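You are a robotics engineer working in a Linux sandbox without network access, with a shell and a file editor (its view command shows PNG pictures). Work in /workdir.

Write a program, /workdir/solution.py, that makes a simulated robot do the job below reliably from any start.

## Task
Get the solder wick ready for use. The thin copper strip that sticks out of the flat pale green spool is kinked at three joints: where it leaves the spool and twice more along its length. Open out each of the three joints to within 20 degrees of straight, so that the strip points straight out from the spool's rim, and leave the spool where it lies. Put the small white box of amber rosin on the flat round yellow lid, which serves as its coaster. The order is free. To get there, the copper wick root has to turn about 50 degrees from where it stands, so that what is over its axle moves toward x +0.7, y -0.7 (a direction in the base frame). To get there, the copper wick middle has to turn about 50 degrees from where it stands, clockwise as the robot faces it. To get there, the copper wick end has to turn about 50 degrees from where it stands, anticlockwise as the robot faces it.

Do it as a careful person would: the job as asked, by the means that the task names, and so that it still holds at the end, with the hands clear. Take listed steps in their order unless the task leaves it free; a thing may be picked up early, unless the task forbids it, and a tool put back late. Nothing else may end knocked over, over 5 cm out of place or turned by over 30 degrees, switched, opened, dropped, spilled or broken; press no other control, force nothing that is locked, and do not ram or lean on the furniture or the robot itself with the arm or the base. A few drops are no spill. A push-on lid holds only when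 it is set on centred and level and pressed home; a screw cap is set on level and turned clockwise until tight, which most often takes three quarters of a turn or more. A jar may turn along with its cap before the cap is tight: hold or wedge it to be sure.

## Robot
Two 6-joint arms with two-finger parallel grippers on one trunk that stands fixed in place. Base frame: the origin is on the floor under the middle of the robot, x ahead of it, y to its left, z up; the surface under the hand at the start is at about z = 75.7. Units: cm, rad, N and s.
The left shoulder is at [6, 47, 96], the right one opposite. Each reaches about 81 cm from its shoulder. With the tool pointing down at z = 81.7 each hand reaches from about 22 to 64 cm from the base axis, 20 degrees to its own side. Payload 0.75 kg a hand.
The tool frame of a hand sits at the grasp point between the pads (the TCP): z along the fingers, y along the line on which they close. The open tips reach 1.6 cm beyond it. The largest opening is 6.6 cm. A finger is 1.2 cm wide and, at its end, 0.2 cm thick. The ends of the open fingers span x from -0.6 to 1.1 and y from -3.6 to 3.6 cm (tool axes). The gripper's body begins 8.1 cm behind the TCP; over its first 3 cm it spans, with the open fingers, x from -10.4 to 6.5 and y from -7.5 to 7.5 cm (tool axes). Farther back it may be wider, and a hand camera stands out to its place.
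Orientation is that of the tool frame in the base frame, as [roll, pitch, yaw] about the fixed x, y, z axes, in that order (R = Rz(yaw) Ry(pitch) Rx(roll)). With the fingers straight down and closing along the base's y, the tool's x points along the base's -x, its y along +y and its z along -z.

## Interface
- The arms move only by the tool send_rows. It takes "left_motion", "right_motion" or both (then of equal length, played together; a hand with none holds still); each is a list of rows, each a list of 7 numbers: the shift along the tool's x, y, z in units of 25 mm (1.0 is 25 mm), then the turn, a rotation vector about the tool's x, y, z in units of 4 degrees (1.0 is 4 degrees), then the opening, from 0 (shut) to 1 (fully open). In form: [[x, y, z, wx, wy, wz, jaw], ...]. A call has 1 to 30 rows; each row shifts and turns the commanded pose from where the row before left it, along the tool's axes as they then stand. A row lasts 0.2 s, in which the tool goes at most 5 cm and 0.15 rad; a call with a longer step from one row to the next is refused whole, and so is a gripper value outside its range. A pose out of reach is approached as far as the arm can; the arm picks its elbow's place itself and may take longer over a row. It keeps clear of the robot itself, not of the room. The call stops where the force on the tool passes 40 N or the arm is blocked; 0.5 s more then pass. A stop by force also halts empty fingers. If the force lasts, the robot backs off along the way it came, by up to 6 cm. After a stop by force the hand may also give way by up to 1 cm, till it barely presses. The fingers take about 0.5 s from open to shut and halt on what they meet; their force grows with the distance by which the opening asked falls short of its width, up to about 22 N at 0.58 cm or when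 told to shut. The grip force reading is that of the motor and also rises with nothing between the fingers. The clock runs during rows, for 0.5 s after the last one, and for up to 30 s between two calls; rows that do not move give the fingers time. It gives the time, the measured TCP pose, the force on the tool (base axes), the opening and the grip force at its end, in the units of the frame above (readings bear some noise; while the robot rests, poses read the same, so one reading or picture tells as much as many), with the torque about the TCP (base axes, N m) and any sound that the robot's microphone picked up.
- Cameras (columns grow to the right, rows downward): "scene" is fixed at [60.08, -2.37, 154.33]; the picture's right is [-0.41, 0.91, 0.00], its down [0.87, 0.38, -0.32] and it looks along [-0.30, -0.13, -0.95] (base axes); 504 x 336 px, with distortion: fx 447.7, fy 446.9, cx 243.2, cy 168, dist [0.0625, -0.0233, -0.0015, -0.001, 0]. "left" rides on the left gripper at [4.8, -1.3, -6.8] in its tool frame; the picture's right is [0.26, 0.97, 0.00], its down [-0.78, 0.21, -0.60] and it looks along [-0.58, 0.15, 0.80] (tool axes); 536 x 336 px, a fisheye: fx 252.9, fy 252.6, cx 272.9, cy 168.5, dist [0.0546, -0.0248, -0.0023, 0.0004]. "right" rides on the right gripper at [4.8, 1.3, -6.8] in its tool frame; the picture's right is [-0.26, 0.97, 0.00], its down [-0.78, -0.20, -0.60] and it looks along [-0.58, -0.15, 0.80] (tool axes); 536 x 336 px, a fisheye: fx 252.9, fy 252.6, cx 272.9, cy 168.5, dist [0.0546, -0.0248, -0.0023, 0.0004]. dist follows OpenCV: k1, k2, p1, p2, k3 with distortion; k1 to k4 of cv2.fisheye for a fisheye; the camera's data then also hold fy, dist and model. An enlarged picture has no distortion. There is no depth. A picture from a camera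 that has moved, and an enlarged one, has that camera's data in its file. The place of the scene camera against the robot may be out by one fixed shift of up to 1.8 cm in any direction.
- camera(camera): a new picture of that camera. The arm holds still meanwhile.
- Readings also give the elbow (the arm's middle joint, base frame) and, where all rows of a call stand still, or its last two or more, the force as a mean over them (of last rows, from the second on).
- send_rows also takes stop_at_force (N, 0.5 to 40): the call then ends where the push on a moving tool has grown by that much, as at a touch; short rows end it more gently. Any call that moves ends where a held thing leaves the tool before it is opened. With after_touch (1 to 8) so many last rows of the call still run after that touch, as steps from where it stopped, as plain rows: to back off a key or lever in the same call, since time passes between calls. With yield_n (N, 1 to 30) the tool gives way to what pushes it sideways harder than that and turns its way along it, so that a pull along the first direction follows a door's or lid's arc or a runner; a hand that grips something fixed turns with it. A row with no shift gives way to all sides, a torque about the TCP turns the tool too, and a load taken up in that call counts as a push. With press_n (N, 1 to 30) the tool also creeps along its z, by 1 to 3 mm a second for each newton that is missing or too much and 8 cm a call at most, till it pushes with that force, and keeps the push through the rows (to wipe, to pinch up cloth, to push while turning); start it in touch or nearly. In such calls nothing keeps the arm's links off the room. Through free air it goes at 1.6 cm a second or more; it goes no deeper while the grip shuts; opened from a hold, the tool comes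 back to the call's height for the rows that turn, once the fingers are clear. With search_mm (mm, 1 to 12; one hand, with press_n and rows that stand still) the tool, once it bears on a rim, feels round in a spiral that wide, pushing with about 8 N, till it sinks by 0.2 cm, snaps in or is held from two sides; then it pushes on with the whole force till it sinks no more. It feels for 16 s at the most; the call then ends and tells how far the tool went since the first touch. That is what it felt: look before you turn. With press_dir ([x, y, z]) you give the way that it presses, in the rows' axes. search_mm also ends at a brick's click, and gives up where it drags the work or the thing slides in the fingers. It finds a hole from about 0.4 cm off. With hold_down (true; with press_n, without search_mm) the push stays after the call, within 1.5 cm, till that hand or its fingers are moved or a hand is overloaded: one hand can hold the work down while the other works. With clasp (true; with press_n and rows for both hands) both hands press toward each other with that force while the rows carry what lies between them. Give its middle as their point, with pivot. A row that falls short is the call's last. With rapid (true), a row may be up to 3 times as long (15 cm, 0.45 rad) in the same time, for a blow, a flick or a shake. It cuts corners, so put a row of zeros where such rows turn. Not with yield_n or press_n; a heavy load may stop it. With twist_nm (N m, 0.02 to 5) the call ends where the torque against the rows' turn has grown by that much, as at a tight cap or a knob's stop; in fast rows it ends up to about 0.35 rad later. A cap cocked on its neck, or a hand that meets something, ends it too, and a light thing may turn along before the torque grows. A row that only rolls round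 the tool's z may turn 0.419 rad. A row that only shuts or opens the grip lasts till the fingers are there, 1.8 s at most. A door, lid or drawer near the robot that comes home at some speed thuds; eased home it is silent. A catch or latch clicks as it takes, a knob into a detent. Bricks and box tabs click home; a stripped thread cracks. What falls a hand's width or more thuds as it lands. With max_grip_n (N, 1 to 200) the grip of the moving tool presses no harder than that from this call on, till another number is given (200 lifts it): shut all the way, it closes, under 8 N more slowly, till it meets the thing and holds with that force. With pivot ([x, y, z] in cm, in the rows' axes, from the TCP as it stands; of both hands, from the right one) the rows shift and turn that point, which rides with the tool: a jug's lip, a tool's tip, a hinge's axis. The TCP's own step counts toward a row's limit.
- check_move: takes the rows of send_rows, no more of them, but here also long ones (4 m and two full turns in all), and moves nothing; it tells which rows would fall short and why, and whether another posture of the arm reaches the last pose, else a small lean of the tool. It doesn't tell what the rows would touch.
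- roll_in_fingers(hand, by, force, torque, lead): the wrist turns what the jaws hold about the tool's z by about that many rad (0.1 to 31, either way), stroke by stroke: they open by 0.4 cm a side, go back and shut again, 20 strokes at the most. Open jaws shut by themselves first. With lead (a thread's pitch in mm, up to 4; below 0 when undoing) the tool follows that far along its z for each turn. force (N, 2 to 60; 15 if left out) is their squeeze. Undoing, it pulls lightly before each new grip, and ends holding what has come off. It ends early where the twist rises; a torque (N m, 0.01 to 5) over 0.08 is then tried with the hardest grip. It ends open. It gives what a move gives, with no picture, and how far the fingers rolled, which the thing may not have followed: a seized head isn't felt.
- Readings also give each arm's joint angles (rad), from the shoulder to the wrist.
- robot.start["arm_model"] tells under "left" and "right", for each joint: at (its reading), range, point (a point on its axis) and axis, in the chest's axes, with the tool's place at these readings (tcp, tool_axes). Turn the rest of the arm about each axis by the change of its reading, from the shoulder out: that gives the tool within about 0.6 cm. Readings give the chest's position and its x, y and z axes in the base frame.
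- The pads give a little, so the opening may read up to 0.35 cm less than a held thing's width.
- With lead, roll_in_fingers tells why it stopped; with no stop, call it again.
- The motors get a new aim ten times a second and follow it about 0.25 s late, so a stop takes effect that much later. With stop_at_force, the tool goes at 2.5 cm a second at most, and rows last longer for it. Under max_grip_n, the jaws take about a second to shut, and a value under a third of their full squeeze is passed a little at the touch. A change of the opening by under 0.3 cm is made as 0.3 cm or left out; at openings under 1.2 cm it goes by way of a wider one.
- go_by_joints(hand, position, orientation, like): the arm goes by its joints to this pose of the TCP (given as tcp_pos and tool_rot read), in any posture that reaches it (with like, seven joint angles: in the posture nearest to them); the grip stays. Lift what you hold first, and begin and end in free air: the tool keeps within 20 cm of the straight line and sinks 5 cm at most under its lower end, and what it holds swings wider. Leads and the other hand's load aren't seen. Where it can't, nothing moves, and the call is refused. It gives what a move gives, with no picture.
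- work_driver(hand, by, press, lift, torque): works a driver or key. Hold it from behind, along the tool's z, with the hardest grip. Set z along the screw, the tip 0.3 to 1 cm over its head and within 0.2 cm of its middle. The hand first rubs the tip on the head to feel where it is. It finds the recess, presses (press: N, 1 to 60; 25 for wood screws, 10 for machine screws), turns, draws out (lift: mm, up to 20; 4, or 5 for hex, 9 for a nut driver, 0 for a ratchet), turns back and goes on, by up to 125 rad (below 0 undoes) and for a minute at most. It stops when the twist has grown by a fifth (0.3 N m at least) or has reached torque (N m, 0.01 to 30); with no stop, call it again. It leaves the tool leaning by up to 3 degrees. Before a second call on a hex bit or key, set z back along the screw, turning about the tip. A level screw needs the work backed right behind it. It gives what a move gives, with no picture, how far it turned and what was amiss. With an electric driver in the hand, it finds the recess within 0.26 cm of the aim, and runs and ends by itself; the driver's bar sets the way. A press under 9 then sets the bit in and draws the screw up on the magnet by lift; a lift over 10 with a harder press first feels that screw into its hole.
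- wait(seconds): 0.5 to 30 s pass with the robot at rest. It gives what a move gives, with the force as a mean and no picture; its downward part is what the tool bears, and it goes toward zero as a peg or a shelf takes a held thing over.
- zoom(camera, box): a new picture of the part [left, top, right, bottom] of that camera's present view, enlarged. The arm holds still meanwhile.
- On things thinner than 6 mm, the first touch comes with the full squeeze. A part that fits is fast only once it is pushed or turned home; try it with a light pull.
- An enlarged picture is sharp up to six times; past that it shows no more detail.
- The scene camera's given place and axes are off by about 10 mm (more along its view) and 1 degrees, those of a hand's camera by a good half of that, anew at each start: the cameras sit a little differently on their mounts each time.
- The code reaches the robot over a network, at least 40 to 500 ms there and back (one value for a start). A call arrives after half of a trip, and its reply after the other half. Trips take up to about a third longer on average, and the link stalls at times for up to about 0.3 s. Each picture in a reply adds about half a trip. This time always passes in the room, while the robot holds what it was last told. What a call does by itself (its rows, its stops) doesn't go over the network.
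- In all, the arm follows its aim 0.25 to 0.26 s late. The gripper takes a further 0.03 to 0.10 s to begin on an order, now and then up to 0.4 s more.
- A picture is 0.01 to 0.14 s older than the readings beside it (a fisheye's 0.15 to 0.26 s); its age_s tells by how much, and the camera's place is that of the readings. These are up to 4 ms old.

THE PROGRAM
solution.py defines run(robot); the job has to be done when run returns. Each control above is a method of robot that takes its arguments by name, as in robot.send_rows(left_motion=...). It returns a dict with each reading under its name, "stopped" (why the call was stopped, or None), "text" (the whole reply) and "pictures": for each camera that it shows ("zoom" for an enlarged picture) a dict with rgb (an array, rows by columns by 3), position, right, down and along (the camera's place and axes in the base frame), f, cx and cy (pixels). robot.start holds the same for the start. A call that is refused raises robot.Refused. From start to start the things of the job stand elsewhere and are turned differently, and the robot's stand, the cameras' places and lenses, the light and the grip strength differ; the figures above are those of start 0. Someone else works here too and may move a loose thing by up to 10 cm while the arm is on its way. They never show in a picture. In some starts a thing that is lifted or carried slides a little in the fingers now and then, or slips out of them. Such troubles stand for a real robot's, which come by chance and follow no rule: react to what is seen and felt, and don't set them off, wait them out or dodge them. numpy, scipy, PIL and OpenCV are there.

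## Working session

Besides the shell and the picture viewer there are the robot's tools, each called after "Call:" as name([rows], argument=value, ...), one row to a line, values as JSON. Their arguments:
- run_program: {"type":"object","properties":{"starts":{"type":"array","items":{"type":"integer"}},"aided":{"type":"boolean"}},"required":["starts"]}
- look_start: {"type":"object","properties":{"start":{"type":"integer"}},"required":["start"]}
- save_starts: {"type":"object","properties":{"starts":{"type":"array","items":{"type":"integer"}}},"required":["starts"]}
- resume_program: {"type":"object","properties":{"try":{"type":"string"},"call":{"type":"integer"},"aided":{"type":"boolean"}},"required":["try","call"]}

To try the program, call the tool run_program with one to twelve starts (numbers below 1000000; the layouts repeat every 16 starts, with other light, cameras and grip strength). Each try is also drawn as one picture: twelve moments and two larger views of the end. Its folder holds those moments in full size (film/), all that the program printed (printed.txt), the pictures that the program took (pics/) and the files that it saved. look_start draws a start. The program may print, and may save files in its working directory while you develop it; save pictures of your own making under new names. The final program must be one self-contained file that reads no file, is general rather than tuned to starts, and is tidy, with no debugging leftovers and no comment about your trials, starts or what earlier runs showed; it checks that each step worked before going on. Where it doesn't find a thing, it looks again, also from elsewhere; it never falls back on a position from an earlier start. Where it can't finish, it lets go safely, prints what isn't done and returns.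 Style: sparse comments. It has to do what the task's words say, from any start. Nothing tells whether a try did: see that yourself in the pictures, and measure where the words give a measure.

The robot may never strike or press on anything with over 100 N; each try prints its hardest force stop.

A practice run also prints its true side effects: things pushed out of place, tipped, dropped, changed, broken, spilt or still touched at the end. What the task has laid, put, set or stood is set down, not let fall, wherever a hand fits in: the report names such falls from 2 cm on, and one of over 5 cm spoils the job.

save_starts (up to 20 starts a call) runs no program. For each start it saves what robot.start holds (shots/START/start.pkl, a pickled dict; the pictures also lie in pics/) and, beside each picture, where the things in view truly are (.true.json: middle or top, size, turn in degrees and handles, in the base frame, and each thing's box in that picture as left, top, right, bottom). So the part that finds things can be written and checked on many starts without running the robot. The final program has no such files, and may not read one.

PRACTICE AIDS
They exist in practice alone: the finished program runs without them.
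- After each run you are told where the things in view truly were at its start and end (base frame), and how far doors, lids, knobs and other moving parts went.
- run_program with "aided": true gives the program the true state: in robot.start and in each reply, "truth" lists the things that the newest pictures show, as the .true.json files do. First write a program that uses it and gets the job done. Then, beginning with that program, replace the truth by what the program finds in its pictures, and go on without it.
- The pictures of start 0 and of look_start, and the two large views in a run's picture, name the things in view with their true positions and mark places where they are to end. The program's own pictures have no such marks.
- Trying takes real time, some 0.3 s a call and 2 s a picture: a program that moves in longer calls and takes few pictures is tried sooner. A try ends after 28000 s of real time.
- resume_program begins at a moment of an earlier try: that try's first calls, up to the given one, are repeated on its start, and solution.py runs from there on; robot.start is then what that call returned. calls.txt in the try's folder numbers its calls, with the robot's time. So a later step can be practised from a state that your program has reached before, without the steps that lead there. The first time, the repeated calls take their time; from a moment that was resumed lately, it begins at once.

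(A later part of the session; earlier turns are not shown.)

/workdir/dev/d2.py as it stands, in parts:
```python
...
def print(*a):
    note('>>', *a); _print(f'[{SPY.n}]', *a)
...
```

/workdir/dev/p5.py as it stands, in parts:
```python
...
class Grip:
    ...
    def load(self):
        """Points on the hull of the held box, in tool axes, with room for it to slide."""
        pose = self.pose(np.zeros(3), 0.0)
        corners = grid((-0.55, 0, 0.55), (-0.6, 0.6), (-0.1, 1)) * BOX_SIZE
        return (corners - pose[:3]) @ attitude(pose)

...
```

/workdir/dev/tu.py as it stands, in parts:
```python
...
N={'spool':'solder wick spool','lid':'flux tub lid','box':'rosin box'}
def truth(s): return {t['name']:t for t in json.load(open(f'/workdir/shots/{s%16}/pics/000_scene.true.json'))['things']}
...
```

Call:
run_program(starts=[112,113,114,115,116,117])

```text
start 112: the program ran to its end; ended at 182 s after 152 calls; force stops 0; side effects: none; picture: runs/020_start112/film.png
truly, at the start (base frame, cm): copper wick middle middle [44.4, -14.2, 76.5], turned to -50.0 degrees (shut -60.0, open 60.0); copper wick end middle [45.3, -15.2, 77.2], turned to 50.0 degrees (shut -60.0, open 60.0); rosin box middle [59.2, -17.9, 76.1], turned 27.0 degrees; flux tub lid middle [54.0, -0.6, 75.4], turned -90.0 degrees; microscope cord middle [58.3, -41.9, 85.1]; flux paste tub middle [42.0, -37.5, 77.8], turned 105.0 degrees; battery cell pack middle [53.0, -39.3, 78.2], turned -90.0 degrees; heat tape roll middle [51.9, -39.5, 77.0], turned -90.0 degrees; microscope head middle [36.2, -50.0, 104.8], slid to -0.0 (shut -2.0, open 2.0); dust blower middle [36.8, -44.6, 78.8]; focus knob middle [46.1, -57.6, 96.5], turned to -0.2 degrees (shut -300.0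, open 300.0); solder wick spool middle [42.0, -11.0, 75.4], turned -90.0 degrees; microscope plug middle [72.5, -32.5, 79.2], turned -90.0 degrees; grey chip middle [39.6, -54.2, 76.1], turned -94.0 degrees; green chip middle [40.8, -55.6, 76.1], turned -94.0 degrees; ports drawer middle [68.3, -7.6, 86.1], slid to 0.0 (shut 0.0, open 9.5)
truly, at the end (base frame, cm): rosin box middle [54.1, -0.4, 77.0], turned 17.0 degrees; flux tub lid middle [54.1, -0.6, 75.4], turned -90.0 degrees; solder wick spool middle [41.7, -11.2, 75.4], turned -93.0 degrees; microscope head middle [36.2, -50.0, 104.8], slid to -0.0 (shut -2.0, open 2.0); dust blower middle [36.8, -44.6, 78.8]; flux paste tub middle [42.0, -37.5, 77.8], turned 105.0 degrees; ring light switch middle [43.0, -46.1, 102.3], turned to 44.0 degrees (shut 0.0, open 44.0)
truly, parts that move: copper wick middle turns from -60 (shut) to 60 (open) degrees: -50 at the start, -52.6 to 10 on the way, 8.6 at the end; copper wick end turns from -60 (shut) to 60 (open) degrees: 50 at the start, 0.3 to 50 on the way, 0.3 at the end; microscope head slides from -20 (shut) to 20 (open) mm: -0 at the start, -0 to -0 on the way, -0 at the end; focus knob turns from -300 (shut) to 300 (open) degrees: -0.2 at the start, -0.2 to -0.2 on the way, -0.2 at the end; ports drawer slides from 0 (shut) to 95 (open) mm: 0 at the start, 0 to 0 on the way, 0 at the end; motors drawer slides from 0 (shut) to 95 (open) mm: 0 at the start, 0 to 0 on the way, 0 at the end; speakers drawer slides from 0 (shut) to 95 (open) mm: 0 at the start, 0 to 0 on the way, 0 at the end; cameras drawer slides from 0 (shut) to 95 (open) mm: 0 at the start, 0 to 0 on the way, 0 at the end
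[152] The strip is straight and the box stands on the lid.

start 113: the program ran to its end; ended at 204 s after 150 calls; force stops 0; side effects: none; picture: runs/020_start113/film.png
truly, at the start (base frame, cm): rosin box middle [55.8, -6.5, 76.1], turned 11.0 degrees; flux tub lid middle [55.5, 0.0, 75.4], turned -90.0 degrees; microscope head middle [41.2, -45.0, 104.8], slid to -0.0 (shut -2.0, open 2.0); zoom knob middle [37.2, -47.3, 99.7], turned to 0.0 degrees (shut 0.0, open 270.0); ring light thumbscrew middle [38.8, -49.3, 97.1], turned to -0.0 degrees (shut 0.0, open 360.0); dust blower middle [41.8, -39.7, 78.8]; flux paste tub middle [45.8, -32.8, 77.8], turned -25.0 degrees; solder wick spool middle [47.0, -6.0, 75.4], turned -90.0 degrees; focus knob middle [51.1, -52.6, 96.5], turned to -0.2 degrees (shut -300.0, open 300.0); battery cell pack middle [58.0, -34.4, 78.2], turned -90.0 degrees; heat tape roll middle [56.9, -34.5, 77.0], turned -90.0 degrees; grey chip middle [44.6, -49.2, 76.1], turned -94.0 degrees; microscope cord middle [63.3, -36.9, 85.1]; solder paste jar middle [41.6, -53.0, 77.5], turned 10.0 degrees; speakers drawer middle [69.8, 6.3, 86.1], slid to 0.0 (shut 0.0, open 9.5); motors drawer middle [69.8, -0.4, 86.1], slid to 0.0 (shut 0.0, open 9.5)
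truly, at the end (base frame, cm): rosin box middle [55.6, 0.1, 77.0], turned 32.0 degrees; flux tub lid middle [55.6, 0.1, 75.4], turned -90.0 degrees; zoom knob middle [37.2, -47.3, 99.7], turned to 0.0 degrees (shut 0.0, open 270.0); microscope head middle [41.2, -45.0, 104.8], slid to -0.0 (shut -2.0, open 2.0); ring light thumbscrew middle [38.8, -49.3, 97.1], turned to -0.0 degrees (shut 0.0, open 360.0); dust blower middle [41.8, -39.7, 78.8]; flux paste tub middle [45.8, -32.8, 77.8], turned -25.0 degrees; solder wick spool middle [47.1, -6.0, 75.4], turned -92.0 degrees
truly, parts that move: microscope head slides from -20 (shut) to 20 (open) mm: -0 at the start, -0 to -0 on the way, -0 at the end; zoom knob turns from 0 (shut) to 270 (open) degrees: 0 at the start, 0 to 0 on the way, 0 at the end; ring light thumbscrew turns from 0 (shut) to 360 (open) degrees: -0 at the start, -0 to -0 on the way, -0 at the end; focus knob turns from -300 (shut) to 300 (open) degrees: -0.2 at the start, -0.2 to -0.2 on the way, -0.2 at the end; speakers drawer slides from 0 (shut) to 95 (open) mm: 0 at the start, 0 to 0 on the way, 0 at the end; motors drawer slides from 0 (shut) to 95 (open) mm: 0 at the start, 0 to 0 on the way, 0 at the end; cameras drawer slides from 0 (shut) to 95 (open) mm: 0 at the start, 0 to 0 on the way, 0 at the end; shields drawer slides from 0 (shut) to 95 (open) mm: 0 at the start, 0 to 0 on the way, 0 at the end
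[150] The strip is straight and the box stands on the lid.

start 114: the program ran to its end; ended at 184 s after 156 calls; force stops 0; side effects: none; picture: runs/020_start114/film.png
truly, at the start (base frame, cm): rosin box middle [60.0, 5.8, 76.1], turned -143.0 degrees; flux tub lid middle [59.0, 14.4, 75.4], turned -90.0 degrees; microscope head middle [41.2, -35.0, 104.8], slid to -0.0 (shut -2.0, open 2.0); zoom knob middle [37.2, -37.3, 99.7], turned to 0.0 degrees (shut 0.0, open 270.0); flux paste tub middle [44.6, -20.2, 77.8], turned -153.0 degrees; dust blower middle [41.8, -29.6, 78.8]; solder wick spool middle [47.0, 4.0, 75.4], turned -90.0 degrees; battery cell pack middle [58.0, -24.3, 78.2], turned -90.0 degrees; heat tape roll middle [56.9, -24.5, 77.0], turned -90.0 degrees; focus knob middle [51.1, -42.6, 96.5], turned to -0.2 degrees (shut -300.0, open 300.0); microscope cord middle [63.3, -26.9, 85.1]; grey chip middle [44.6, -39.2, 76.1], turned -94.0 degrees; green chip middle [45.8, -40.6, 76.1], turned -94.0 degrees; solder paste jar middle [41.6, -43.0, 77.5], turned 10.0 degrees; paste jar lid middle [48.5, -43.1, 76.4], turned -90.0 degrees; motors drawer middle [73.3, 14.1, 86.1], slid to 0.0 (shut 0.0, open 9.5)
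truly, at the end (base frame, cm): rosin box middle [59.3, 14.2, 77.0], turned -143.0 degrees; flux tub lid middle [59.3, 14.3, 75.4], turned -90.0 degrees; microscope head middle [41.2, -35.0, 104.8], slid to -0.0 (shut -2.0, open 2.0); dust blower middle [41.8, -29.6, 78.8]; flux paste tub middle [44.6, -20.2, 77.8], turned -153.0 degrees; soldering iron middle [32.1, -49.5, 76.4], turned 180.0 degrees; solder wick spool middle [46.6, 4.3, 75.4], turned -90.0 degrees; solder paste jar middle [41.6, -43.0, 77.5], turned 10.0 degrees; grey chip middle [44.6, -39.2, 76.1], turned -94.0 degrees
truly, parts that move: microscope head slides from -20 (shut) to 20 (open) mm: -0 at the start, -0 to -0 on the way, -0 at the end; zoom knob turns from 0 (shut) to 270 (open) degrees: 0 at the start, 0 to 0 on the way, 0 at the end; focus knob turns from -300 (shut) to 300 (open) degrees: -0.2 at the start, -0.2 to -0.2 on the way, -0.2 at the end; motors drawer slides from 0 (shut) to 95 (open) mm: 0 at the start, 0 to 0 on the way, 0 at the end; ports drawer slides from 0 (shut) to 95 (open) mm: 0 at the start, 0 to 0 on the way, 0 at the end; speakers drawer slides from 0 (shut) to 95 (open) mm: 0 at the start, 0 to 0 on the way, 0 at the end; copper wick root turns from -60 (shut) to 60 (open) degrees: 49.9 at the start, -10.1 to 49.9 on the way, -8.7 at the end; copper wick middle turns from -60 (shut) to 60 (open) degrees: -50 at the start, -54.4 to 10.4 on the way, 7.7 at the end
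[156] The strip is straight and the box stands on the lid.

start 115: the program ran to its end; ended at 236 s after 186 calls; force stops 0; side effects: none; picture: runs/020_start115/film.png
truly, at the start (base frame, cm): rosin box middle [40.9, -5.8, 76.1], turned -147.0 degrees; flux tub lid middle [54.1, 5.0, 75.4], turned -90.0 degrees; microscope head middle [41.2, -40.0, 104.8], slid to -0.0 (shut -2.0, open 2.0); zoom knob middle [37.2, -42.3, 99.7], turned to 0.0 degrees (shut 0.0, open 270.0); flux paste tub middle [45.4, -25.1, 77.8], turned -159.0 degrees; dust blower middle [41.8, -34.7, 78.8]; solder wick spool middle [47.0, -1.0, 75.4], turned -90.0 degrees; battery cell pack middle [58.0, -29.4, 78.2], turned -90.0 degrees; heat tape roll middle [56.9, -29.5, 77.0], turned -90.0 degrees; microscope cord middle [63.3, -31.9, 85.1]; grey chip middle [44.6, -44.2, 76.1], turned -94.0 degrees; solder paste jar middle [41.6, -48.0, 77.5], turned 10.0 degrees; green chip middle [45.8, -45.6, 76.1], turned -94.0 degrees; speakers drawer middle [68.4, 11.3, 86.1], slid to 0.0 (shut 0.0, open 9.5); cameras drawer middle [68.4, 18.0, 86.1], slid to 0.0 (shut 0.0, open 9.5); motors drawer middle [68.4, 4.6, 86.1], slid to 0.0 (shut 0.0, open 9.5)
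truly, at the end (base frame, cm): rosin box middle [54.3, 4.9, 77.0], turned -112.0 degrees; flux tub lid middle [54.2, 4.8, 75.4], turned -90.0 degrees; zoom knob middle [37.2, -42.3, 99.7], turned to 0.0 degrees (shut 0.0, open 270.0); microscope head middle [41.2, -40.0, 104.8], slid to -0.0 (shut -2.0, open 2.0); ring light thumbscrew middle [38.8, -44.3, 97.1], turned to -0.0 degrees (shut 0.0, open 360.0); dust blower middle [41.8, -34.7, 78.8]; flux paste tub middle [45.4, -25.1, 77.8], turned -159.0 degrees; ring light switch middle [47.9, -36.2, 102.3], turned to 44.0 degrees (shut 0.0, open 44.0)
truly, parts that move: microscope head slides from -20 (shut) to 20 (open) mm: -0 at the start, -0 to -0 on the way, -0 at the end; zoom knob turns from 0 (shut) to 270 (open) degrees: 0 at the start, 0 to 0 on the way, 0 at the end; speakers drawer slides from 0 (shut) to 95 (open) mm: 0 at the start, 0 to 0 on the way, 0 at the end; cameras drawer slides from 0 (shut) to 95 (open) mm: 0 at the start, 0 to 0 on the way, 0 at the end; motors drawer slides from 0 (shut) to 95 (open) mm: 0 at the start, 0 to 0 on the way, 0 at the end; ports drawer slides from 0 (shut) to 95 (open) mm: 0 at the start, 0 to 0 on the way, 0 at the end; holder jaw slides from -3 (shut) to 8 (open) mm: -0.1 at the start, -0.1 to -0.1 on the way, -0.1 at the end; copper wick root turns from -60 (shut) to 60 (open) degrees: 49.9 at the start, -9.7 to 49.9 on the way, -8.5 at the end
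[111] Looking again: the left camera lost the box
[186] The strip is straight and the box stands on the lid.

start 116: the program ran to its end; ended at 239 s after 154 calls; force stops 0; side effects: none; picture: runs/020_start116/film.png
truly, at the start (base frame, cm): copper wick middle middle [39.4, -14.2, 76.5], turned to -50.0 degrees (shut -60.0, open 60.0); copper wick end middle [40.3, -15.2, 77.2], turned to 50.0 degrees (shut -60.0, open 60.0); rosin box middle [47.1, -16.3, 76.1], turned -48.0 degrees; flux tub lid middle [53.3, -5.0, 75.4], turned -90.0 degrees; ring light switch middle [38.0, -46.1, 102.0], turned to 44.0 degrees (shut 0.0, open 44.0); microscope head middle [31.2, -50.0, 104.5], slid to -0.24 (shut -2.0, open 2.0); zoom knob middle [27.2, -52.3, 99.5], turned to 0.0 degrees (shut 0.0, open 270.0); flux paste tub middle [36.1, -37.2, 77.8], turned 71.0 degrees; dust blower middle [31.8, -44.6, 78.8]; microscope cord middle [53.4, -42.0, 85.0]; solder wick spool middle [37.0, -11.0, 75.4], turned -90.0 degrees; battery cell pack middle [48.0, -39.3, 78.2], turned -90.0 degrees; heat tape roll middle [46.9, -39.5, 77.0], turned -90.0 degrees; grey chip middle [34.7, -54.2, 76.1], turned -94.0 degrees; green chip middle [35.8, -55.6, 76.1], turned -94.0 degrees; speakers drawer middle [67.6, 1.4, 86.1], slid to 0.0 (shut 0.0, open 9.5)
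truly, at the end (base frame, cm): copper wick middle middle [39.6, -14.6, 75.1], turned to 8.6 degrees (shut -60.0, open 60.0); copper wick end middle [40.6, -15.9, 75.0], turned to 0.3 degrees (shut -60.0, open 60.0); rosin box middle [53.5, -5.0, 77.0], turned 2.0 degrees; flux tub lid middle [53.4, -5.1, 75.4], turned -90.0 degrees; solder wick spool middle [36.8, -11.0, 75.4], turned -91.0 degrees; flux paste tub middle [36.1, -37.2, 77.8], turned 71.0 degrees; microscope head middle [31.2, -50.0, 104.5], slid to -0.24 (shut -2.0, open 2.0); dust blower middle [31.8, -44.6, 78.8]; heat tape roll middle [46.9, -39.5, 77.0], turned -90.0 degrees
truly, parts that move: copper wick middle turns from -60 (shut) to 60 (open) degrees: -50 at the start, -52 to 10.7 on the way, 8.6 at the end; copper wick end turns from -60 (shut) to 60 (open) degrees: 50 at the start, 0.3 to 50 on the way, 0.3 at the end; ring light switch turns from 0 (shut) to 44 (open) degrees: 44 at the start, 44 to 44 on the way, 44 at the end; microscope head slides from -20 (shut) to 20 (open) mm: -2.4 at the start, -2.4 to -2.4 on the way, -2.4 at the end; zoom knob turns from 0 (shut) to 270 (open) degrees: 0 at the start, 0 to 0 on the way, 0 at the end; speakers drawer slides from 0 (shut) to 95 (open) mm: 0 at the start, 0 to 0 on the way, 0 at the end; copper wick root turns from -60 (shut) to 60 (open) degrees: 49.9 at the start, -9.7 to 49.9 on the way, -9.1 at the end; motors drawer slides from 0 (shut) to 95 (open) mm: 0 at the start, 0 to 0 on the way, 0 at the end
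[154] The strip is straight and the box stands on the lid.

start 117: the program ran to its end; ended at 134 s after 109 calls; force stops 0; side effects: none; picture: runs/020_start117/film.png
truly, at the start (base frame, cm): rosin box middle [57.7, -20.1, 76.1], turned 74.0 degrees; flux tub lid middle [56.0, -5.0, 75.4], turned -90.0 degrees; microscope head middle [41.2, -50.0, 104.8], slid to -0.0 (shut -2.0, open 2.0); ring light switch middle [48.0, -46.1, 102.3], turned to 44.0 degrees (shut 0.0, open 44.0); zoom knob middle [37.2, -52.3, 99.7], turned to 0.0 degrees (shut 0.0, open 270.0); dust blower middle [41.8, -44.6, 78.8]; flux paste tub middle [46.9, -36.4, 77.8], turned 164.0 degrees; solder wick spool middle [47.0, -11.0, 75.4], turned -90.0 degrees; focus knob middle [51.1, -57.6, 96.5], turned to -0.2 degrees (shut -300.0, open 300.0); battery cell pack middle [58.0, -39.3, 78.2], turned -90.0 degrees; heat tape roll middle [56.9, -39.5, 77.0], turned -90.0 degrees; grey chip middle [44.6, -54.2, 76.1], turned -94.0 degrees; microscope cord middle [63.3, -41.9, 85.1]; solder paste jar middle [41.6, -58.0, 77.5], turned 10.0 degrees; green chip middle [45.8, -55.6, 76.1], turned -94.0 degrees; speakers drawer middle [70.3, 1.3, 86.1], slid to 0.0 (shut 0.0, open 9.5)
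truly, at the end (base frame, cm): rosin box middle [56.2, -5.1, 77.0], turned 95.0 degrees; flux tub lid middle [56.1, -5.1, 75.4], turned -90.0 degrees; solder wick spool middle [46.5, -11.1, 75.4], turned -89.0 degrees; microscope head middle [41.2, -50.0, 104.8], slid to -0.0 (shut -2.0, open 2.0); dust blower middle [41.8, -44.6, 78.8]; flux paste tub middle [46.9, -36.4, 77.8], turned 164.0 degrees; ring light thumbscrew middle [38.8, -54.3, 97.1], turned to -0.0 degrees (shut 0.0, open 360.0); ring light switch middle [48.0, -46.1, 102.3], turned to 44.0 degrees (shut 0.0, open 44.0)
truly, parts that move: microscope head slides from -20 (shut) to 20 (open) mm: -0 at the start, -0 to -0 on the way, -0 at the end; ring light switch turns from 0 (shut) to 44 (open) degrees: 44 at the start, 44 to 44 on the way, 44 at the end; zoom knob turns from 0 (shut) to 270 (open) degrees: 0 at the start, 0 to 0 on the way, 0 at the end; focus knob turns from -300 (shut) to 300 (open) degrees: -0.2 at the start, -0.2 to -0.2 on the way, -0.2 at the end; speakers drawer slides from 0 (shut) to 95 (open) mm: 0 at the start, 0 to 0 on the way, 0 at the end; copper wick root turns from -60 (shut) to 60 (open) degrees: 49.9 at the start, -0.9 to 49.9 on the way, -0.9 at the end; copper wick middle turns from -60 (shut) to 60 (open) degrees: -50 at the start, -50.6 to -7.7 on the way, -7.7 at the end; copper wick end turns from -60 (shut) to 60 (open) degrees: 50 at the start, 9 to 50 on the way, 9 at the end
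[109] The strip is straight and the box stands on the lid.
```

```bash
cd /workdir/dev; python3 rs.py 020; for s in 115 117; do echo == $s; cat ../runs/020_start$s/trace.txt; done
```

```text
020_start112 spool 0.4/-3 lid 0.1 off 0.1 kinks [-9.  8.  1.] looks 4 touch 4 align [1.4 1.7 1.3] F 30 spare 3.71 NONE 0
020_start113 spool 0.2/-3 lid 0.1 off 0.0 kinks [-7.  4.  3.] looks 4 touch 4 align [1.  0.8 0.2] F 37 spare 1.18 NONE 0
020_start114 spool 0.5/-1 lid 0.3 off 0.2 kinks [-10.  14.  -7.] looks 4 touch 4 align [3.  0.2 0.3] F 33 spare 3.70 NONE 0
020_start115 spool 0.2/1 lid 0.2 off 0.1 kinks [-10.  10.  -0.] looks 6 touch 4 align [0.7 0.4 0.8 0.2 0.4] F 39 spare 2.37 NONE 1
020_start116 spool 0.2/-3 lid 0.1 off 0.1 kinks [-8.  6.  2.] looks 4 touch 4 align [0.7 0.7 0.5] F 30 spare 4.42 NONE 0
020_start117 spool 0.5/2 lid 0.1 off 0.2 kinks [-3. -4.  7.] looks 2 touch 2 align [0.7 0.9 0.5] F 31 spare 4.54 NONE 0
== 115
  4 sight 0 spool scene [46.24 -0.82 75.  ] -44
  5 sight 1 lid scene [53.11  5.03 75.  ] 0
  6 sight 2 box scene [40.32 -5.54 75.  ] -147
 11 sight 3 spool hand [0.44 0.51 0.49] 1 0.87 [ 50. -54.  56.] 
 11 align right [0.44 0.51 0.49] [0.44 0.51 0.49]
 12 choose 1.59 right [102.  10. -18.]
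 14 sight 4 spool hand [ 0.29 -0.3   0.01] 0 0.92 [ 52. -53.  53.] 
 14 align right [ 0.29 -0.3   0.01] [0.73 0.21 0.5 ]
 19 sight 5 spool hand [ 0.1  -0.02 -0.05] 1 0.93 [ 51. -54.  56.] 
 23 glide [ 0.02  0.09 -0.02]
 35 touch_down [ 0.04  0.12 -0.41] lag 0.67 F [-9.7, -10.5, 6.5] w 0.00
 41 sight 6 spool hand [ 0.1  -0.07  0.03] 1 0.95 [ 23. -58.  47.] 
 46 glide [ 0.02  0.01 -0.08]
 55 touch_down [ 0.17  0.09 -0.41] lag 0.45 F [-10.0, -11.6, 3.3] w 0.00
 61 sight 7 spool hand [ 0.07  0.09 -0.01] 2 0.82 [-10.  12.  42.] 
 64 sight 8 spool hand [ 0.08  0.05 -0.01] 2 0.96 [-10.  10.  44.] 
 71 glide [-0.06  0.01 -0.11]
 82 touch_down [-0.05  0.01 -0.42] lag 0.75 F [-12.3, -13.2, 7.2] w 0.00
 88 sight 9 spool hand [ 0.05 -0.04  0.  ] 1 0.77 [-10.  10.  -1.] 
 91 sight 10 spool hand [ 0.05 -0.04 -0.02] 1 0.95 [-10.  10.  -0.] 
 94 sight 11 spool scene [46.45 -0.86 75.  ] -43
 95 sight 12 lid scene [53.11  5.03 75.  ] 0
 96 sight 13 box scene [40.32 -5.54 75.  ] -147
103 sight 14 spool hand [ 0.36 -0.67  0.35] 0 0.70 [-8.  6.  2.] 
103 align left [ 0.36 -0.67  0.35] [ 0.36 -0.67  0.35]
104 choose 1.74 left 4.80 90 33 [53.11  5.03 75.9 ]
106 sight 15 box hand [0.18 0.11 0.09] 1
106 align left [0.18 0.11 0.09] [ 0.54 -0.56  0.44]
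111 sight 16 box hand NONE
111 >> Looking again: the left camera lost the box
118 sight 17 spool scene [46.45 -0.86 75.  ] -43
119 sight 18 lid scene [53.11  5.03 75.  ] 0
120 sight 19 box scene [ 43.1  -12.74  75.  ] -149
120 choose 3.55 left 4.80 90 39 [53.11  5.03 75.9 ]
122 sight 20 box hand [ 0.35 -0.06  0.16] -2
122 align left [ 0.35 -0.06  0.16] [ 0.9  -0.62  0.6 ]
127 sight 21 box hand [-0.03 -0.1  -0.  ] 2
131 sight 22 box hand [ 0.02 -0.08  0.01] 0
137 glide [-0.08  0.06 -0.02]
138 grasp 4.76 [-0.    0.07 -0.02]
159 sight 23 lid hand [ 0.14  0.46 -0.11] 0
172 touch_down [ 0.22 -0.13 -0.19] lag 0.92 F [6.8, -7.9, 2.9] w 4.76
184 sight 24 spool scene [46.45 -0.86 75.  ] -43
185 sight 25 lid scene [53.25  4.88 75.  ] 0
186 sight 26 box scene [53.33  4.92 75.9 ] -112
186 >> The strip is straight and the box stands on the lid.
186 max force 139 [ 20.9 -31.9  -9.1] spare 2.37
== 117
  4 sight 0 spool scene [45.99 -9.19 75.  ] -46
  5 sight 1 lid scene [54.85 -3.29 75.  ] 0
  6 sight 2 box scene [ 56.57 -18.19  75.  ] 74
 13 sight 3 spool hand [ 0.69 -0.04  0.26] 5 0.92 [ 46. -50.  53.] 
 13 align right [ 0.69 -0.04  0.26] [ 0.69 -0.04  0.26]
 14 choose 0.44 right [102.   5.  -6.]
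 16 sight 4 spool hand [ 0.05 -0.91  0.13] 3 0.94 [ 53. -53.  51.] 
 16 align right [ 0.05 -0.91  0.13] [ 0.74 -0.94  0.39]
 21 sight 5 spool hand [ 0.16 -0.09 -0.06] 1 0.93 [ 51. -55.  57.] 
 26 glide [ 0.09 -0.01  0.1 ]
 37 touch_down [ 0.17  0.15 -0.36] lag 0.34 F [8.5, 6.9, 3.5] w 0.00
 43 sight 6 spool hand [-0.52 -0.15  0.01] 1 0.95 [-3. -4.  7.] 
 49 sight 7 spool scene [45.49 -9.32 75.  ] -43
 50 sight 8 lid scene [54.85 -3.29 75.  ] 0
 51 sight 9 box scene [ 56.57 -18.19  75.  ] 74
 51 choose 2.01 right 4.80 270 36 [54.85 -3.29 75.9 ]
 53 sight 10 box hand [0.4  0.34 0.02] 4
 53 align right [0.4  0.34 0.02] [ 1.14 -0.6   0.41]
 58 sight 11 box hand [-0.07 -0.24 -0.01] 0
 61 sight 12 box hand [-0.03  0.02 -0.02] -2
 67 glide [-0.06  0.2  -0.04]
 68 grasp 4.75 [ 0.04  0.16 -0.03]
 84 sight 13 lid hand [-0.19 -0.1   0.24] 0
 95 touch_down [ 0.15  0.06 -0.11] lag 0.72 F [14.3, 17.1, 4.9] w 4.75
107 sight 14 spool scene [45.5  -9.33 75.  ] -43
108 sight 15 lid scene [54.92 -3.34 75.  ] 0
109 sight 16 box scene [55.07 -3.46 75.9 ] 95
109 >> The strip is straight and the box stands on the lid.
109 max force 85 [19.8 22.2 -8.8] spare 4.54
```

```bash
cd /workdir/dev; cat > t18.py <<'E'
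import pickle,glob,numpy as np,sys
rows=[]
for d in sorted(glob.glob('/workdir/runs/0[12]*_start*')):
    if int(d.split('/')[-1][:3])<int(sys.argv[1]): continue
    try: S=pickle.load(open(d+'/steps.pkl','rb'))
    except: continue
    a=np.array([(s[6],np.linalg.norm(s[4])) for s in S]); rows.append(a)
    print(d.split('/')[-1],' '.join('%4.0f'%(a[(a[:,0]>=lo)&(a[:,0]<hi),1].max() if ((a[:,0]>=lo)&(a[:,0]<hi)).any() else 0) for lo,hi in zip((0,1,2,3,4,5,7,10),(1,2,3,4,5,7,10,60))), 'min spare %.1f'%a[:,0].min(), 'at', S[a[:,0].argmin()][0])
E
python3 t18.py 16; cat ../runs/020_start113/trace.txt
```

```text
016_start100    0    0    0    7   29   27    0   22 min spare 4.0 at 132
016_start101    0    0    0    0   28   27   20   19 min spare 4.2 at 305
016_start102    0   28   34   34   32   30    0   19 min spare 1.8 at 85
016_start103    0    0   33   32   30   27   22   20 min spare 2.2 at 177
016_start104    0    0    0    9   34   29   28   20 min spare 3.9 at 130
016_start105    0    0    0    0    0   27   24   23 min spare 5.8 at 148
017_start101    0    0    0    0   25   27   24   22 min spare 4.2 at 135
017_start105    0    0    0    0    9   28   26   23 min spare 4.6 at 97
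017_start106    0   36   28   36   32   31   26   21 min spare 1.3 at 100
017_start107    0    0   37   32   31   30   20   21 min spare 2.3 at 192
017_start108    0    0    0    0    0   28   26   25 min spare 5.1 at 186
017_start109    0   36   36   34   31   27   20   18 min spare 1.2 at 106
017_start110    0    0   34   28   26   28   26   22 min spare 2.2 at 130
017_start111    0    0    0   31   31   29   15   33 min spare 3.3 at 85
018_start101    0    0    0   29   33   29   25   15 min spare 3.3 at 82
018_start12    0    0    0   38   37   32   27   15 min spare 3.5 at 90
019_start101    0    0    0   29   30   29   26   14 min spare 3.5 at 12
020_start112    0    0    0   30   30   23   24   21 min spare 3.3 at 130
020_start113   33   37   35   33   29   29   22   18 min spare 0.9 at 91
020_start114    0    0    0   33   31   29   26   23 min spare 3.4 at 87
020_start115    0    0   39   36   33   31   27   23 min spare 2.1 at 140
020_start116    0    0    0    0   30   29   20   20 min spare 4.2 at 137
020_start117    0    0    0    0   31   26   24   20 min spare 4.4 at 82
  4 sight 0 spool scene [45.66 -6.39 75.  ] -44
  5 sight 1 lid scene [53.98 -0.38 75.  ] 0
  6 sight 2 box scene [54.3  -6.81 75.  ] 11
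 13 sight 3 spool hand [0.95 0.41 0.24] -2 0.90 [ 47. -52.  56.] 
 13 align right [0.95 0.41 0.24] [0.95 0.41 0.24]
 14 choose 0.38 right [102.   0.  -6.]
 16 sight 4 spool hand [0.49 0.58 0.06] -3 0.71 [ 54. -55.  56.] 
 16 align right [0.49 0.58 0.06] [1.43 0.99 0.3 ]
 21 sight 5 spool hand [-0.03  0.13 -0.08] -2 0.89 [ 50. -54.  58.] 
 26 glide [ 0.03 -0.18 -0.01]
 39 touch_down [ 0.06  0.13 -0.27] lag -0.12 F [-19.6, -17.9, 2.1] w 0.00
 45 sight 6 spool hand [ 0.08  0.01 -0.02] -1 0.95 [ 24. -61.  38.] 
 51 glide [0.09 0.18 0.03]
 62 touch_down [ 0.12  0.09 -0.36] lag 0.38 F [3.5, 2.6, 5.2] w 0.00
 68 sight 7 spool hand [0.03 0.02 0.02] 0 0.95 [-10.  10.  37.] 
 73 glide [0.1  0.06 0.22]
 82 touch_down [ 0.05  0.14 -0.39] lag 0.33 F [5.1, 5.4, 4.5] w 0.00
 88 sight 8 spool hand [ 0.07  0.01 -0.03] -1 0.95 [-7.  4.  3.] 
 95 sight 9 spool scene [45.8  -6.33 75.  ] -48
 96 sight 10 lid scene [53.98 -0.38 75.  ] 0
 97 sight 11 box scene [54.26 -6.81 75.  ] 11
 97 choose 1.44 right 2.00 0 36 [53.98 -0.38 75.9 ]
 99 sight 12 box hand [ 0.05 -0.2   0.05] -2
 99 align right [ 0.05 -0.2   0.05] [1.48 0.79 0.35]
104 sight 13 box hand [ 0.16 -0.07 -0.02] 0
107 sight 14 box hand [-0.17  0.17  0.06] -2
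113 glide [-0.09 -0.04  0.05]
114 grasp 1.97 [-0.02 -0.02  0.02]
126 sight 15 lid hand [-0.01  0.1   0.24] 0
136 touch_down [ 0.15  0.1  -0.01] lag 0.74 F [5.9, 7.0, 3.0] w 1.97
148 sight 16 spool scene [45.8  -6.33 75.  ] -48
149 sight 17 lid scene [54.04 -0.29 75.  ] 0
150 sight 18 box scene [54.02 -0.32 75.9 ] 33
150 >> The strip is straight and the box stands on the lid.
150 max force 90 [26.6 26.  -2. ] spare 1.18
```

```bash
cd /workdir/dev; cat t7.py | head -40; cat tu.py; ls ../runs/020_start115/ ../runs/020_start115/pics | head -30; cat ../runs/020_start115/pics/*003*scene*.json | head -50; nproc
```

```text
from tu import *
import time
exec(''.join(open(f'/workdir/dev/p{i}.py').read() for i in (1,2,3,4,5)))
def tthing(d,name):
    T=d['truth']; t=T[N[name]]; at=[*t['centre'][:2],t['foot_top_z'][0]]
    if name=='spool': return Thing(at,t['yaw']+45,[T.get('copper wick '+n,{'now':x})['now'] for n,x in (('root',50),('middle',-50),('end',50))])
    return Thing(at,t['yaw'])
def getview(d):
    if 'side' not in d: return View(d['pic'])
    h=Hand.__new__(Hand); h.pose,h.axes,h.camera_offset,h.width=d['pose'],d['axes'],d['offset'],d['width']
    load=None
    if d['name']=='lid' and d['width']>1:
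        b=tthing(d,'box'); w=d['width']; L=2.4 if w<3 else 1.0
        P=grid((-L-.5,L+.5),(-w/2-.2,w/2+.2),(-1.45-.4,1.1))@turn('z',d['pose'][3]).T-0.7*d['axes'][:,2]
        load=P@d['axes']
    return h.view(d['pic'],load)
def draw(v,m,name):
    im=v.rgb[:,:,::-1].copy(); im[v.hidden>0]=im[v.hidden>0]//2+np.uint8([60,0,0]); s=m.state[None]
    E={'lid':lambda:np.vstack([circle(LID_RADIUS,.05),circle(LID_RADIUS-.05,.87)]),'box':lambda:m.edges,'spool':lambda:np.vstack([circle(r,.8) for r in LABEL_RADII]+[pieces(strip_joints(np.diff(m.state[6:],prepend=0)),1)])}[name]()
    P=m.pixels(s,E[None])[0].reshape(-1,2,2)
    for a,b in P: cv2.line(im,tuple((a*16).astype(int)),tuple((b*16).astype(int)),(255,0,255),1,cv2.LINE_AA,4)
    if name=='spool':
        for a in P[-3:].reshape(-1,2): cv2.circle(im,tuple(a.astype(int)),3,(255,255,0),1)
    return im
def tile(ims,cols,sz):
    out=[]
    for im,lab in ims:
        k=sz/max(im.shape[:2]); im=cv2.resize(im,None,fx=k,fy=k,interpolation=cv2.INTER_AREA); o=np.zeros((sz,sz,3),np.uint8); o[:im.shape[0],:im.shape[1]]=im[:sz,:sz]
        cv2.putText(o,lab,(3,14),0,.5,(0,0,255),1); out.append(o)
    out+=[out[0]*0]*(-len(out)%cols)
    cv2.imwrite('/tmp/a.png',np.vstack([np.hstack(out[i:i+cols]) for i in range(0,len(out),cols)]))
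RUNS=['010_start0','010_start3']+[f'013_start{s}' for s in (2,8,12,13,15,26)]
if __name__=='__main__':
  name=sys.argv[1]; kinds=sys.argv[2].split(','); ims=[]
  for r in (RUNS if len(sys.argv)<4 else [RUNS[int(k)] for k in sys.argv[3].split(',')]):
    L=pickle.load(open(f'/workdir/runs/{r}/log.pkl','rb'))
    for i,d in enumerate(L):
        if d['name']!=name or d['kind'] not in kinds: continue
        v=getview(d); g=tthing(d,name); t=time.time(); sc='side' not in d
        th,m={'lid':lambda:measure_lid(v,g,1.3),'box':lambda:measure_box(v,g,1.3,60 if sc else 5),'spool':lambda:measure_spool(v,g,1.3,60 if sc else 5)}[name]()
import sys,json,pickle,glob,os; sys.path.insert(0,'/workdir/dev')
import numpy as np
np.set_printoptions(precision=2, suppress=True, linewidth=160)
N={'spool':'solder wick spool','lid':'flux tub lid','box':'rosin box'}
def truth(s): return {t['name']:t for t in json.load(open(f'/workdir/shots/{s%16}/pics/000_scene.true.json'))['things']}
def start(s): return pickle.load(open(f'/workdir/shots/{s}/start.pkl','rb'))
SHOTS=sorted(int(d) for d in os.listdir('/workdir/shots'))
../runs/020_start115/:
calls.txt
film
film.png
log.pkl
pics
printed.txt
solution.py
steps.pkl
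trace.txt

../runs/020_start115/pics:
000_left.json
000_left.png
000_right.json
000_right.png
000_scene.json
000_scene.png
004_scene.json
004_scene.png
005_zoom.json
005_zoom.png
006_zoom.json
006_zoom.png
007_zoom.json
007_zoom.png
010_zoom.json
010_zoom.png
012_zoom.json
012_zoom.png
2cat: '../runs/020_start115/pics/*003*scene*.json': No such file or directory
```

```bash
cd /workdir/dev; cat ../runs/020_start115/pics/004_scene.json; ls -d ../runs/01[67]* ../runs/02*; python3 - <<'E'
from tu import *
for s in range(16):
    T=truth(s); print(s,*[(k,np.round(T[N[k]]['centre'][:2],1).tolist(),T[N[k]]['yaw']) for k in N], [ (k.split()[0],np.round(t['centre'][:2],1).tolist()) for k,t in T.items() if 'drawer' in k][:4])
print(T['rosin box']); print([t for k,t in T.items() if 'drawer' in k][0])
E
```

```text
{"position": [31.34, -2.59, 154.73], "right": [0.389, -0.9212, 0.0], "down": [-0.9089, -0.3838, -0.163], "along": [0.1502, 0.0634, -0.9866], "f": 447.7, "cx": 243.2, "cy": 168.0, "fy": 446.9, "dist": [0.0625, -0.0233, -0.0015, -0.001, 0], "model": "radial", "age_s": 0.107}../runs/016_start100
../runs/016_start101
../runs/016_start102
../runs/016_start103
../runs/016_start104
../runs/016_start105
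../runs/017_start101
../runs/017_start105
../runs/017_start106
../runs/017_start107
../runs/017_start108
../runs/017_start109
../runs/017_start110
../runs/017_start111
../runs/020_start112
../runs/020_start113
../runs/020_start114
../runs/020_start115
../runs/020_start116
../runs/020_start117
0 ('spool', [42.0, -11.0], -90.0) ('lid', [54.0, -0.6], -90.0) ('box', [59.2, -17.9], 27.0) [('speakers', [68.3, 5.7]), ('motors', [68.3, -1.0])]
1 ('spool', [47.0, -6.0], -90.0) ('lid', [55.5, 0.0], -90.0) ('box', [55.8, -6.5], 11.0) [('speakers', [69.8, 6.3]), ('cameras', [69.8, 13.0]), ('motors', [69.8, -0.4]), ('ports', [69.8, -7.1])]
2 ('spool', [47.0, 4.0], -90.0) ('lid', [59.0, 14.4], -90.0) ('box', [60.0, 5.8], -143.0) [('speakers', [73.3, 20.8]), ('motors', [73.3, 14.1])]
3 ('spool', [47.0, -1.0], -90.0) ('lid', [54.1, 5.0], -90.0) ('box', [40.9, -5.8], -147.0) [('ports', [68.4, -2.1]), ('keys', [68.4, -2.1]), ('motors', [68.4, 4.6])]
4 ('spool', [37.0, -11.0], -90.0) ('lid', [53.3, -5.0], -90.0) ('box', [47.1, -16.3], -48.0) []
5 ('spool', [47.0, -11.0], -90.0) ('lid', [56.0, -5.0], -90.0) ('box', [57.7, -20.1], 74.0) [('cameras', [70.3, 8.0]), ('speakers', [70.3, 1.3]), ('chips', [70.3, 8.0]), ('shields', [70.3, 1.3])]
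6 ('spool', [42.0, -6.0], -90.0) ('lid', [54.0, 4.2], -90.0) ('box', [49.6, -9.1], -59.0) [('motors', [68.3, 3.8]), ('speakers', [68.3, 10.5]), ('ports', [68.3, -2.9]), ('cameras', [68.3, 17.2])]
7 ('spool', [42.0, -6.0], -90.0) ('lid', [50.9, 0.0], -90.0) ('box', [53.2, -21.9], 33.0) [('speakers', [65.2, 6.3]), ('motors', [65.2, -0.4]), ('cameras', [65.2, 13.0]), ('shields', [65.2, 6.3])]
8 ('spool', [42.0, -11.0], -90.0) ('lid', [54.0, -1.1], -90.0) ('box', [56.8, -9.5], 110.0) [('speakers', [68.3, 5.3]), ('motors', [68.3, -1.4])]
9 ('spool', [42.0, 4.0], -90.0) ('lid', [51.0, 10.0], -90.0) ('box', [49.7, 2.0], -106.0) [('speakers', [65.3, 16.3]), ('cameras', [65.3, 23.0]), ('motors', [65.3, 9.6]), ('shields', [65.3, 16.3])]
10 ('spool', [47.0, -6.0], -90.0) ('lid', [59.0, 3.4], -90.0) ('box', [49.8, -20.0], 146.0) [('speakers', [73.3, 9.7]), ('motors', [73.3, 3.0]), ('cameras', [73.3, 16.4]), ('ports', [73.3, -3.7])]
11 ('spool', [42.0, -6.0], -90.0) ('lid', [54.0, 3.5], -90.0) ('box', [53.5, -9.7], -71.0) [('speakers', [68.3, 9.9]), ('motors', [68.3, 3.2]), ('cameras', [68.3, 16.6])]
12 ('spool', [42.0, -11.0], -90.0) ('lid', [51.1, -5.0], -90.0) ('box', [42.5, -17.6], -67.0) [('speakers', [65.4, 1.3]), ('cameras', [65.4, 8.0]), ('motors', [65.4, -5.4]), ('shields', [65.4, 1.3])]
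13 ('spool', [47.0, -1.0], -90.0) ('lid', [56.0, 5.0], -90.0) ('box', [57.0, -14.3], -171.0) [('speakers', [70.3, 11.3]), ('motors', [70.3, 4.6]), ('cameras', [70.3, 18.0]), ('ports', [70.3, -2.1])]
14 ('spool', [42.0, 4.0], -90.0) ('lid', [57.8, 10.0], -90.0) ('box', [48.2, 4.0], 21.0) []
15 ('spool', [42.0, 9.0], -90.0) ('lid', [49.7, 15.0], -90.0) ('box', [52.6, 7.8], -156.0) [('cameras', [64.0, 28.0]), ('speakers', [64.0, 21.3]), ('chips', [64.0, 28.0]), ('shields', [64.0, 21.3])]
{'name': 'rosin box', 'centre': [52.6, 7.8, 76.1], 'size': [4.8, 2.0, 2.2], 'yaw': -156.0, 'tilt': 0, 'foot_top_z': [75.0, 77.2], 'box': [194, 262, 212, 295]}
{'name': 'cameras drawer', 'centre': [64.0, 28.0, 86.1], 'handles': [[57.0, 28.0, 86.1]], 'moves': 'slides', 'axis': [-1.0, 0.0, 0.0], 'now': 0.0, 'shut_open': [0.0, 9.5]}
```

```bash
cd /workdir/dev; cat > t19.py <<'E'
import pickle,glob,numpy as np,sys
np.set_printoptions(precision=1, suppress=True, linewidth=200)
for d in sorted(glob.glob('/workdir/runs/0[1-9]*_start*')):
    if int(d.split('/')[-1][:3])<int(sys.argv[1]): continue
    try: L=pickle.load(open(d+'/log.pkl','rb'))
    except: continue
    sc=lambda n:[(l['n'],l['result']) for l in L if l['name']==n and l['pivot'] is None and l['result']]
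    for name in ('box','lid','spool'):
        b=sc(name)
        for (n0,a),(n1,c) in zip(b,b[1:]):
            if np.linalg.norm((c['at']-a['at'])[:2])>1.5 and c['at'][2]<75.5: print(d.split('/')[-1],name,n0,n1,a['at'][:2],'->',c['at'][:2],'d',(c['at']-a['at'])[:2],'%.1f'%np.linalg.norm((c['at']-a['at'])[:2]),'yaw %.0f'%(c['yaw']-a['yaw']),'lid',sc('lid')[0][1]['at'][:2],'spool',sc('spool')[0][1]['at'][:2])
E
python3 t19.py 14
```

```text
016_start100 box 6 81 [ 47.8 -16.2] -> [ 54.4 -17.3] d [ 6.6 -1.1] 6.7 yaw -14 lid [54.1 -5. ] spool [ 37.8 -10.9]
016_start101 box 352 373 [ 58.1 -20.4] -> [ 50.2 -22.1] d [-7.9 -1.7] 8.1 yaw -15 lid [56.4 -6.1] spool [ 47.5 -11.7]
016_start102 box 6 91 [49.6 -9.1] -> [ 52.2 -17.6] d [ 2.5 -8.5] 8.9 yaw 2 lid [54.2  4.3] spool [42.1 -5.9]
016_start105 spool 4 122 [42.4  4.9] -> [40.3  6.9] d [-2.1  2. ] 2.9 yaw -1 lid [51.3 11. ] spool [42.4  4.9]
017_start101 box 170 190 [ 57.8 -20.8] -> [ 52.1 -26.1] d [-5.8 -5.3] 7.8 yaw 1 lid [56.4 -6.1] spool [ 47.5 -11.7]
017_start101 lid 104 169 [56.4 -6.1] -> [ 56.9 -10.2] d [ 0.5 -4.2] 4.2 yaw 0 lid [56.4 -6.1] spool [ 47.5 -11.7]
017_start101 lid 189 266 [ 56.9 -10.2] -> [ 55.6 -14.5] d [-1.3 -4.2] 4.5 yaw 0 lid [56.4 -6.1] spool [ 47.5 -11.7]
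017_start106 box 108 128 [ 50.8 -20.1] -> [ 47.8 -13. ] d [-3.   7.1] 7.7 yaw 2 lid [59.9  3.4] spool [48.  -6.1]
017_start107 box 118 137 [53.1 -8.8] -> [ 49.9 -16.7] d [-3.2 -7.9] 8.5 yaw -2 lid [53.5  4.2] spool [41.7 -5.2]
017_start110 box 6 109 [49.3  3.4] -> [52.9 -2.3] d [ 3.6 -5.8] 6.8 yaw -8 lid [58.8  9.5] spool [43.2  3.4]
017_start111 box 99 118 [52.5  8.9] -> [54. -1.] d [ 1.5 -9.9] 10.0 yaw 2 lid [49.6 16.2] spool [41.9  9.9]
020_start115 box 96 120 [40.3 -5.5] -> [ 43.1 -12.7] d [ 2.8 -7.2] 7.7 yaw -2 lid [53.1  5. ] spool [46.2 -0.8]
```

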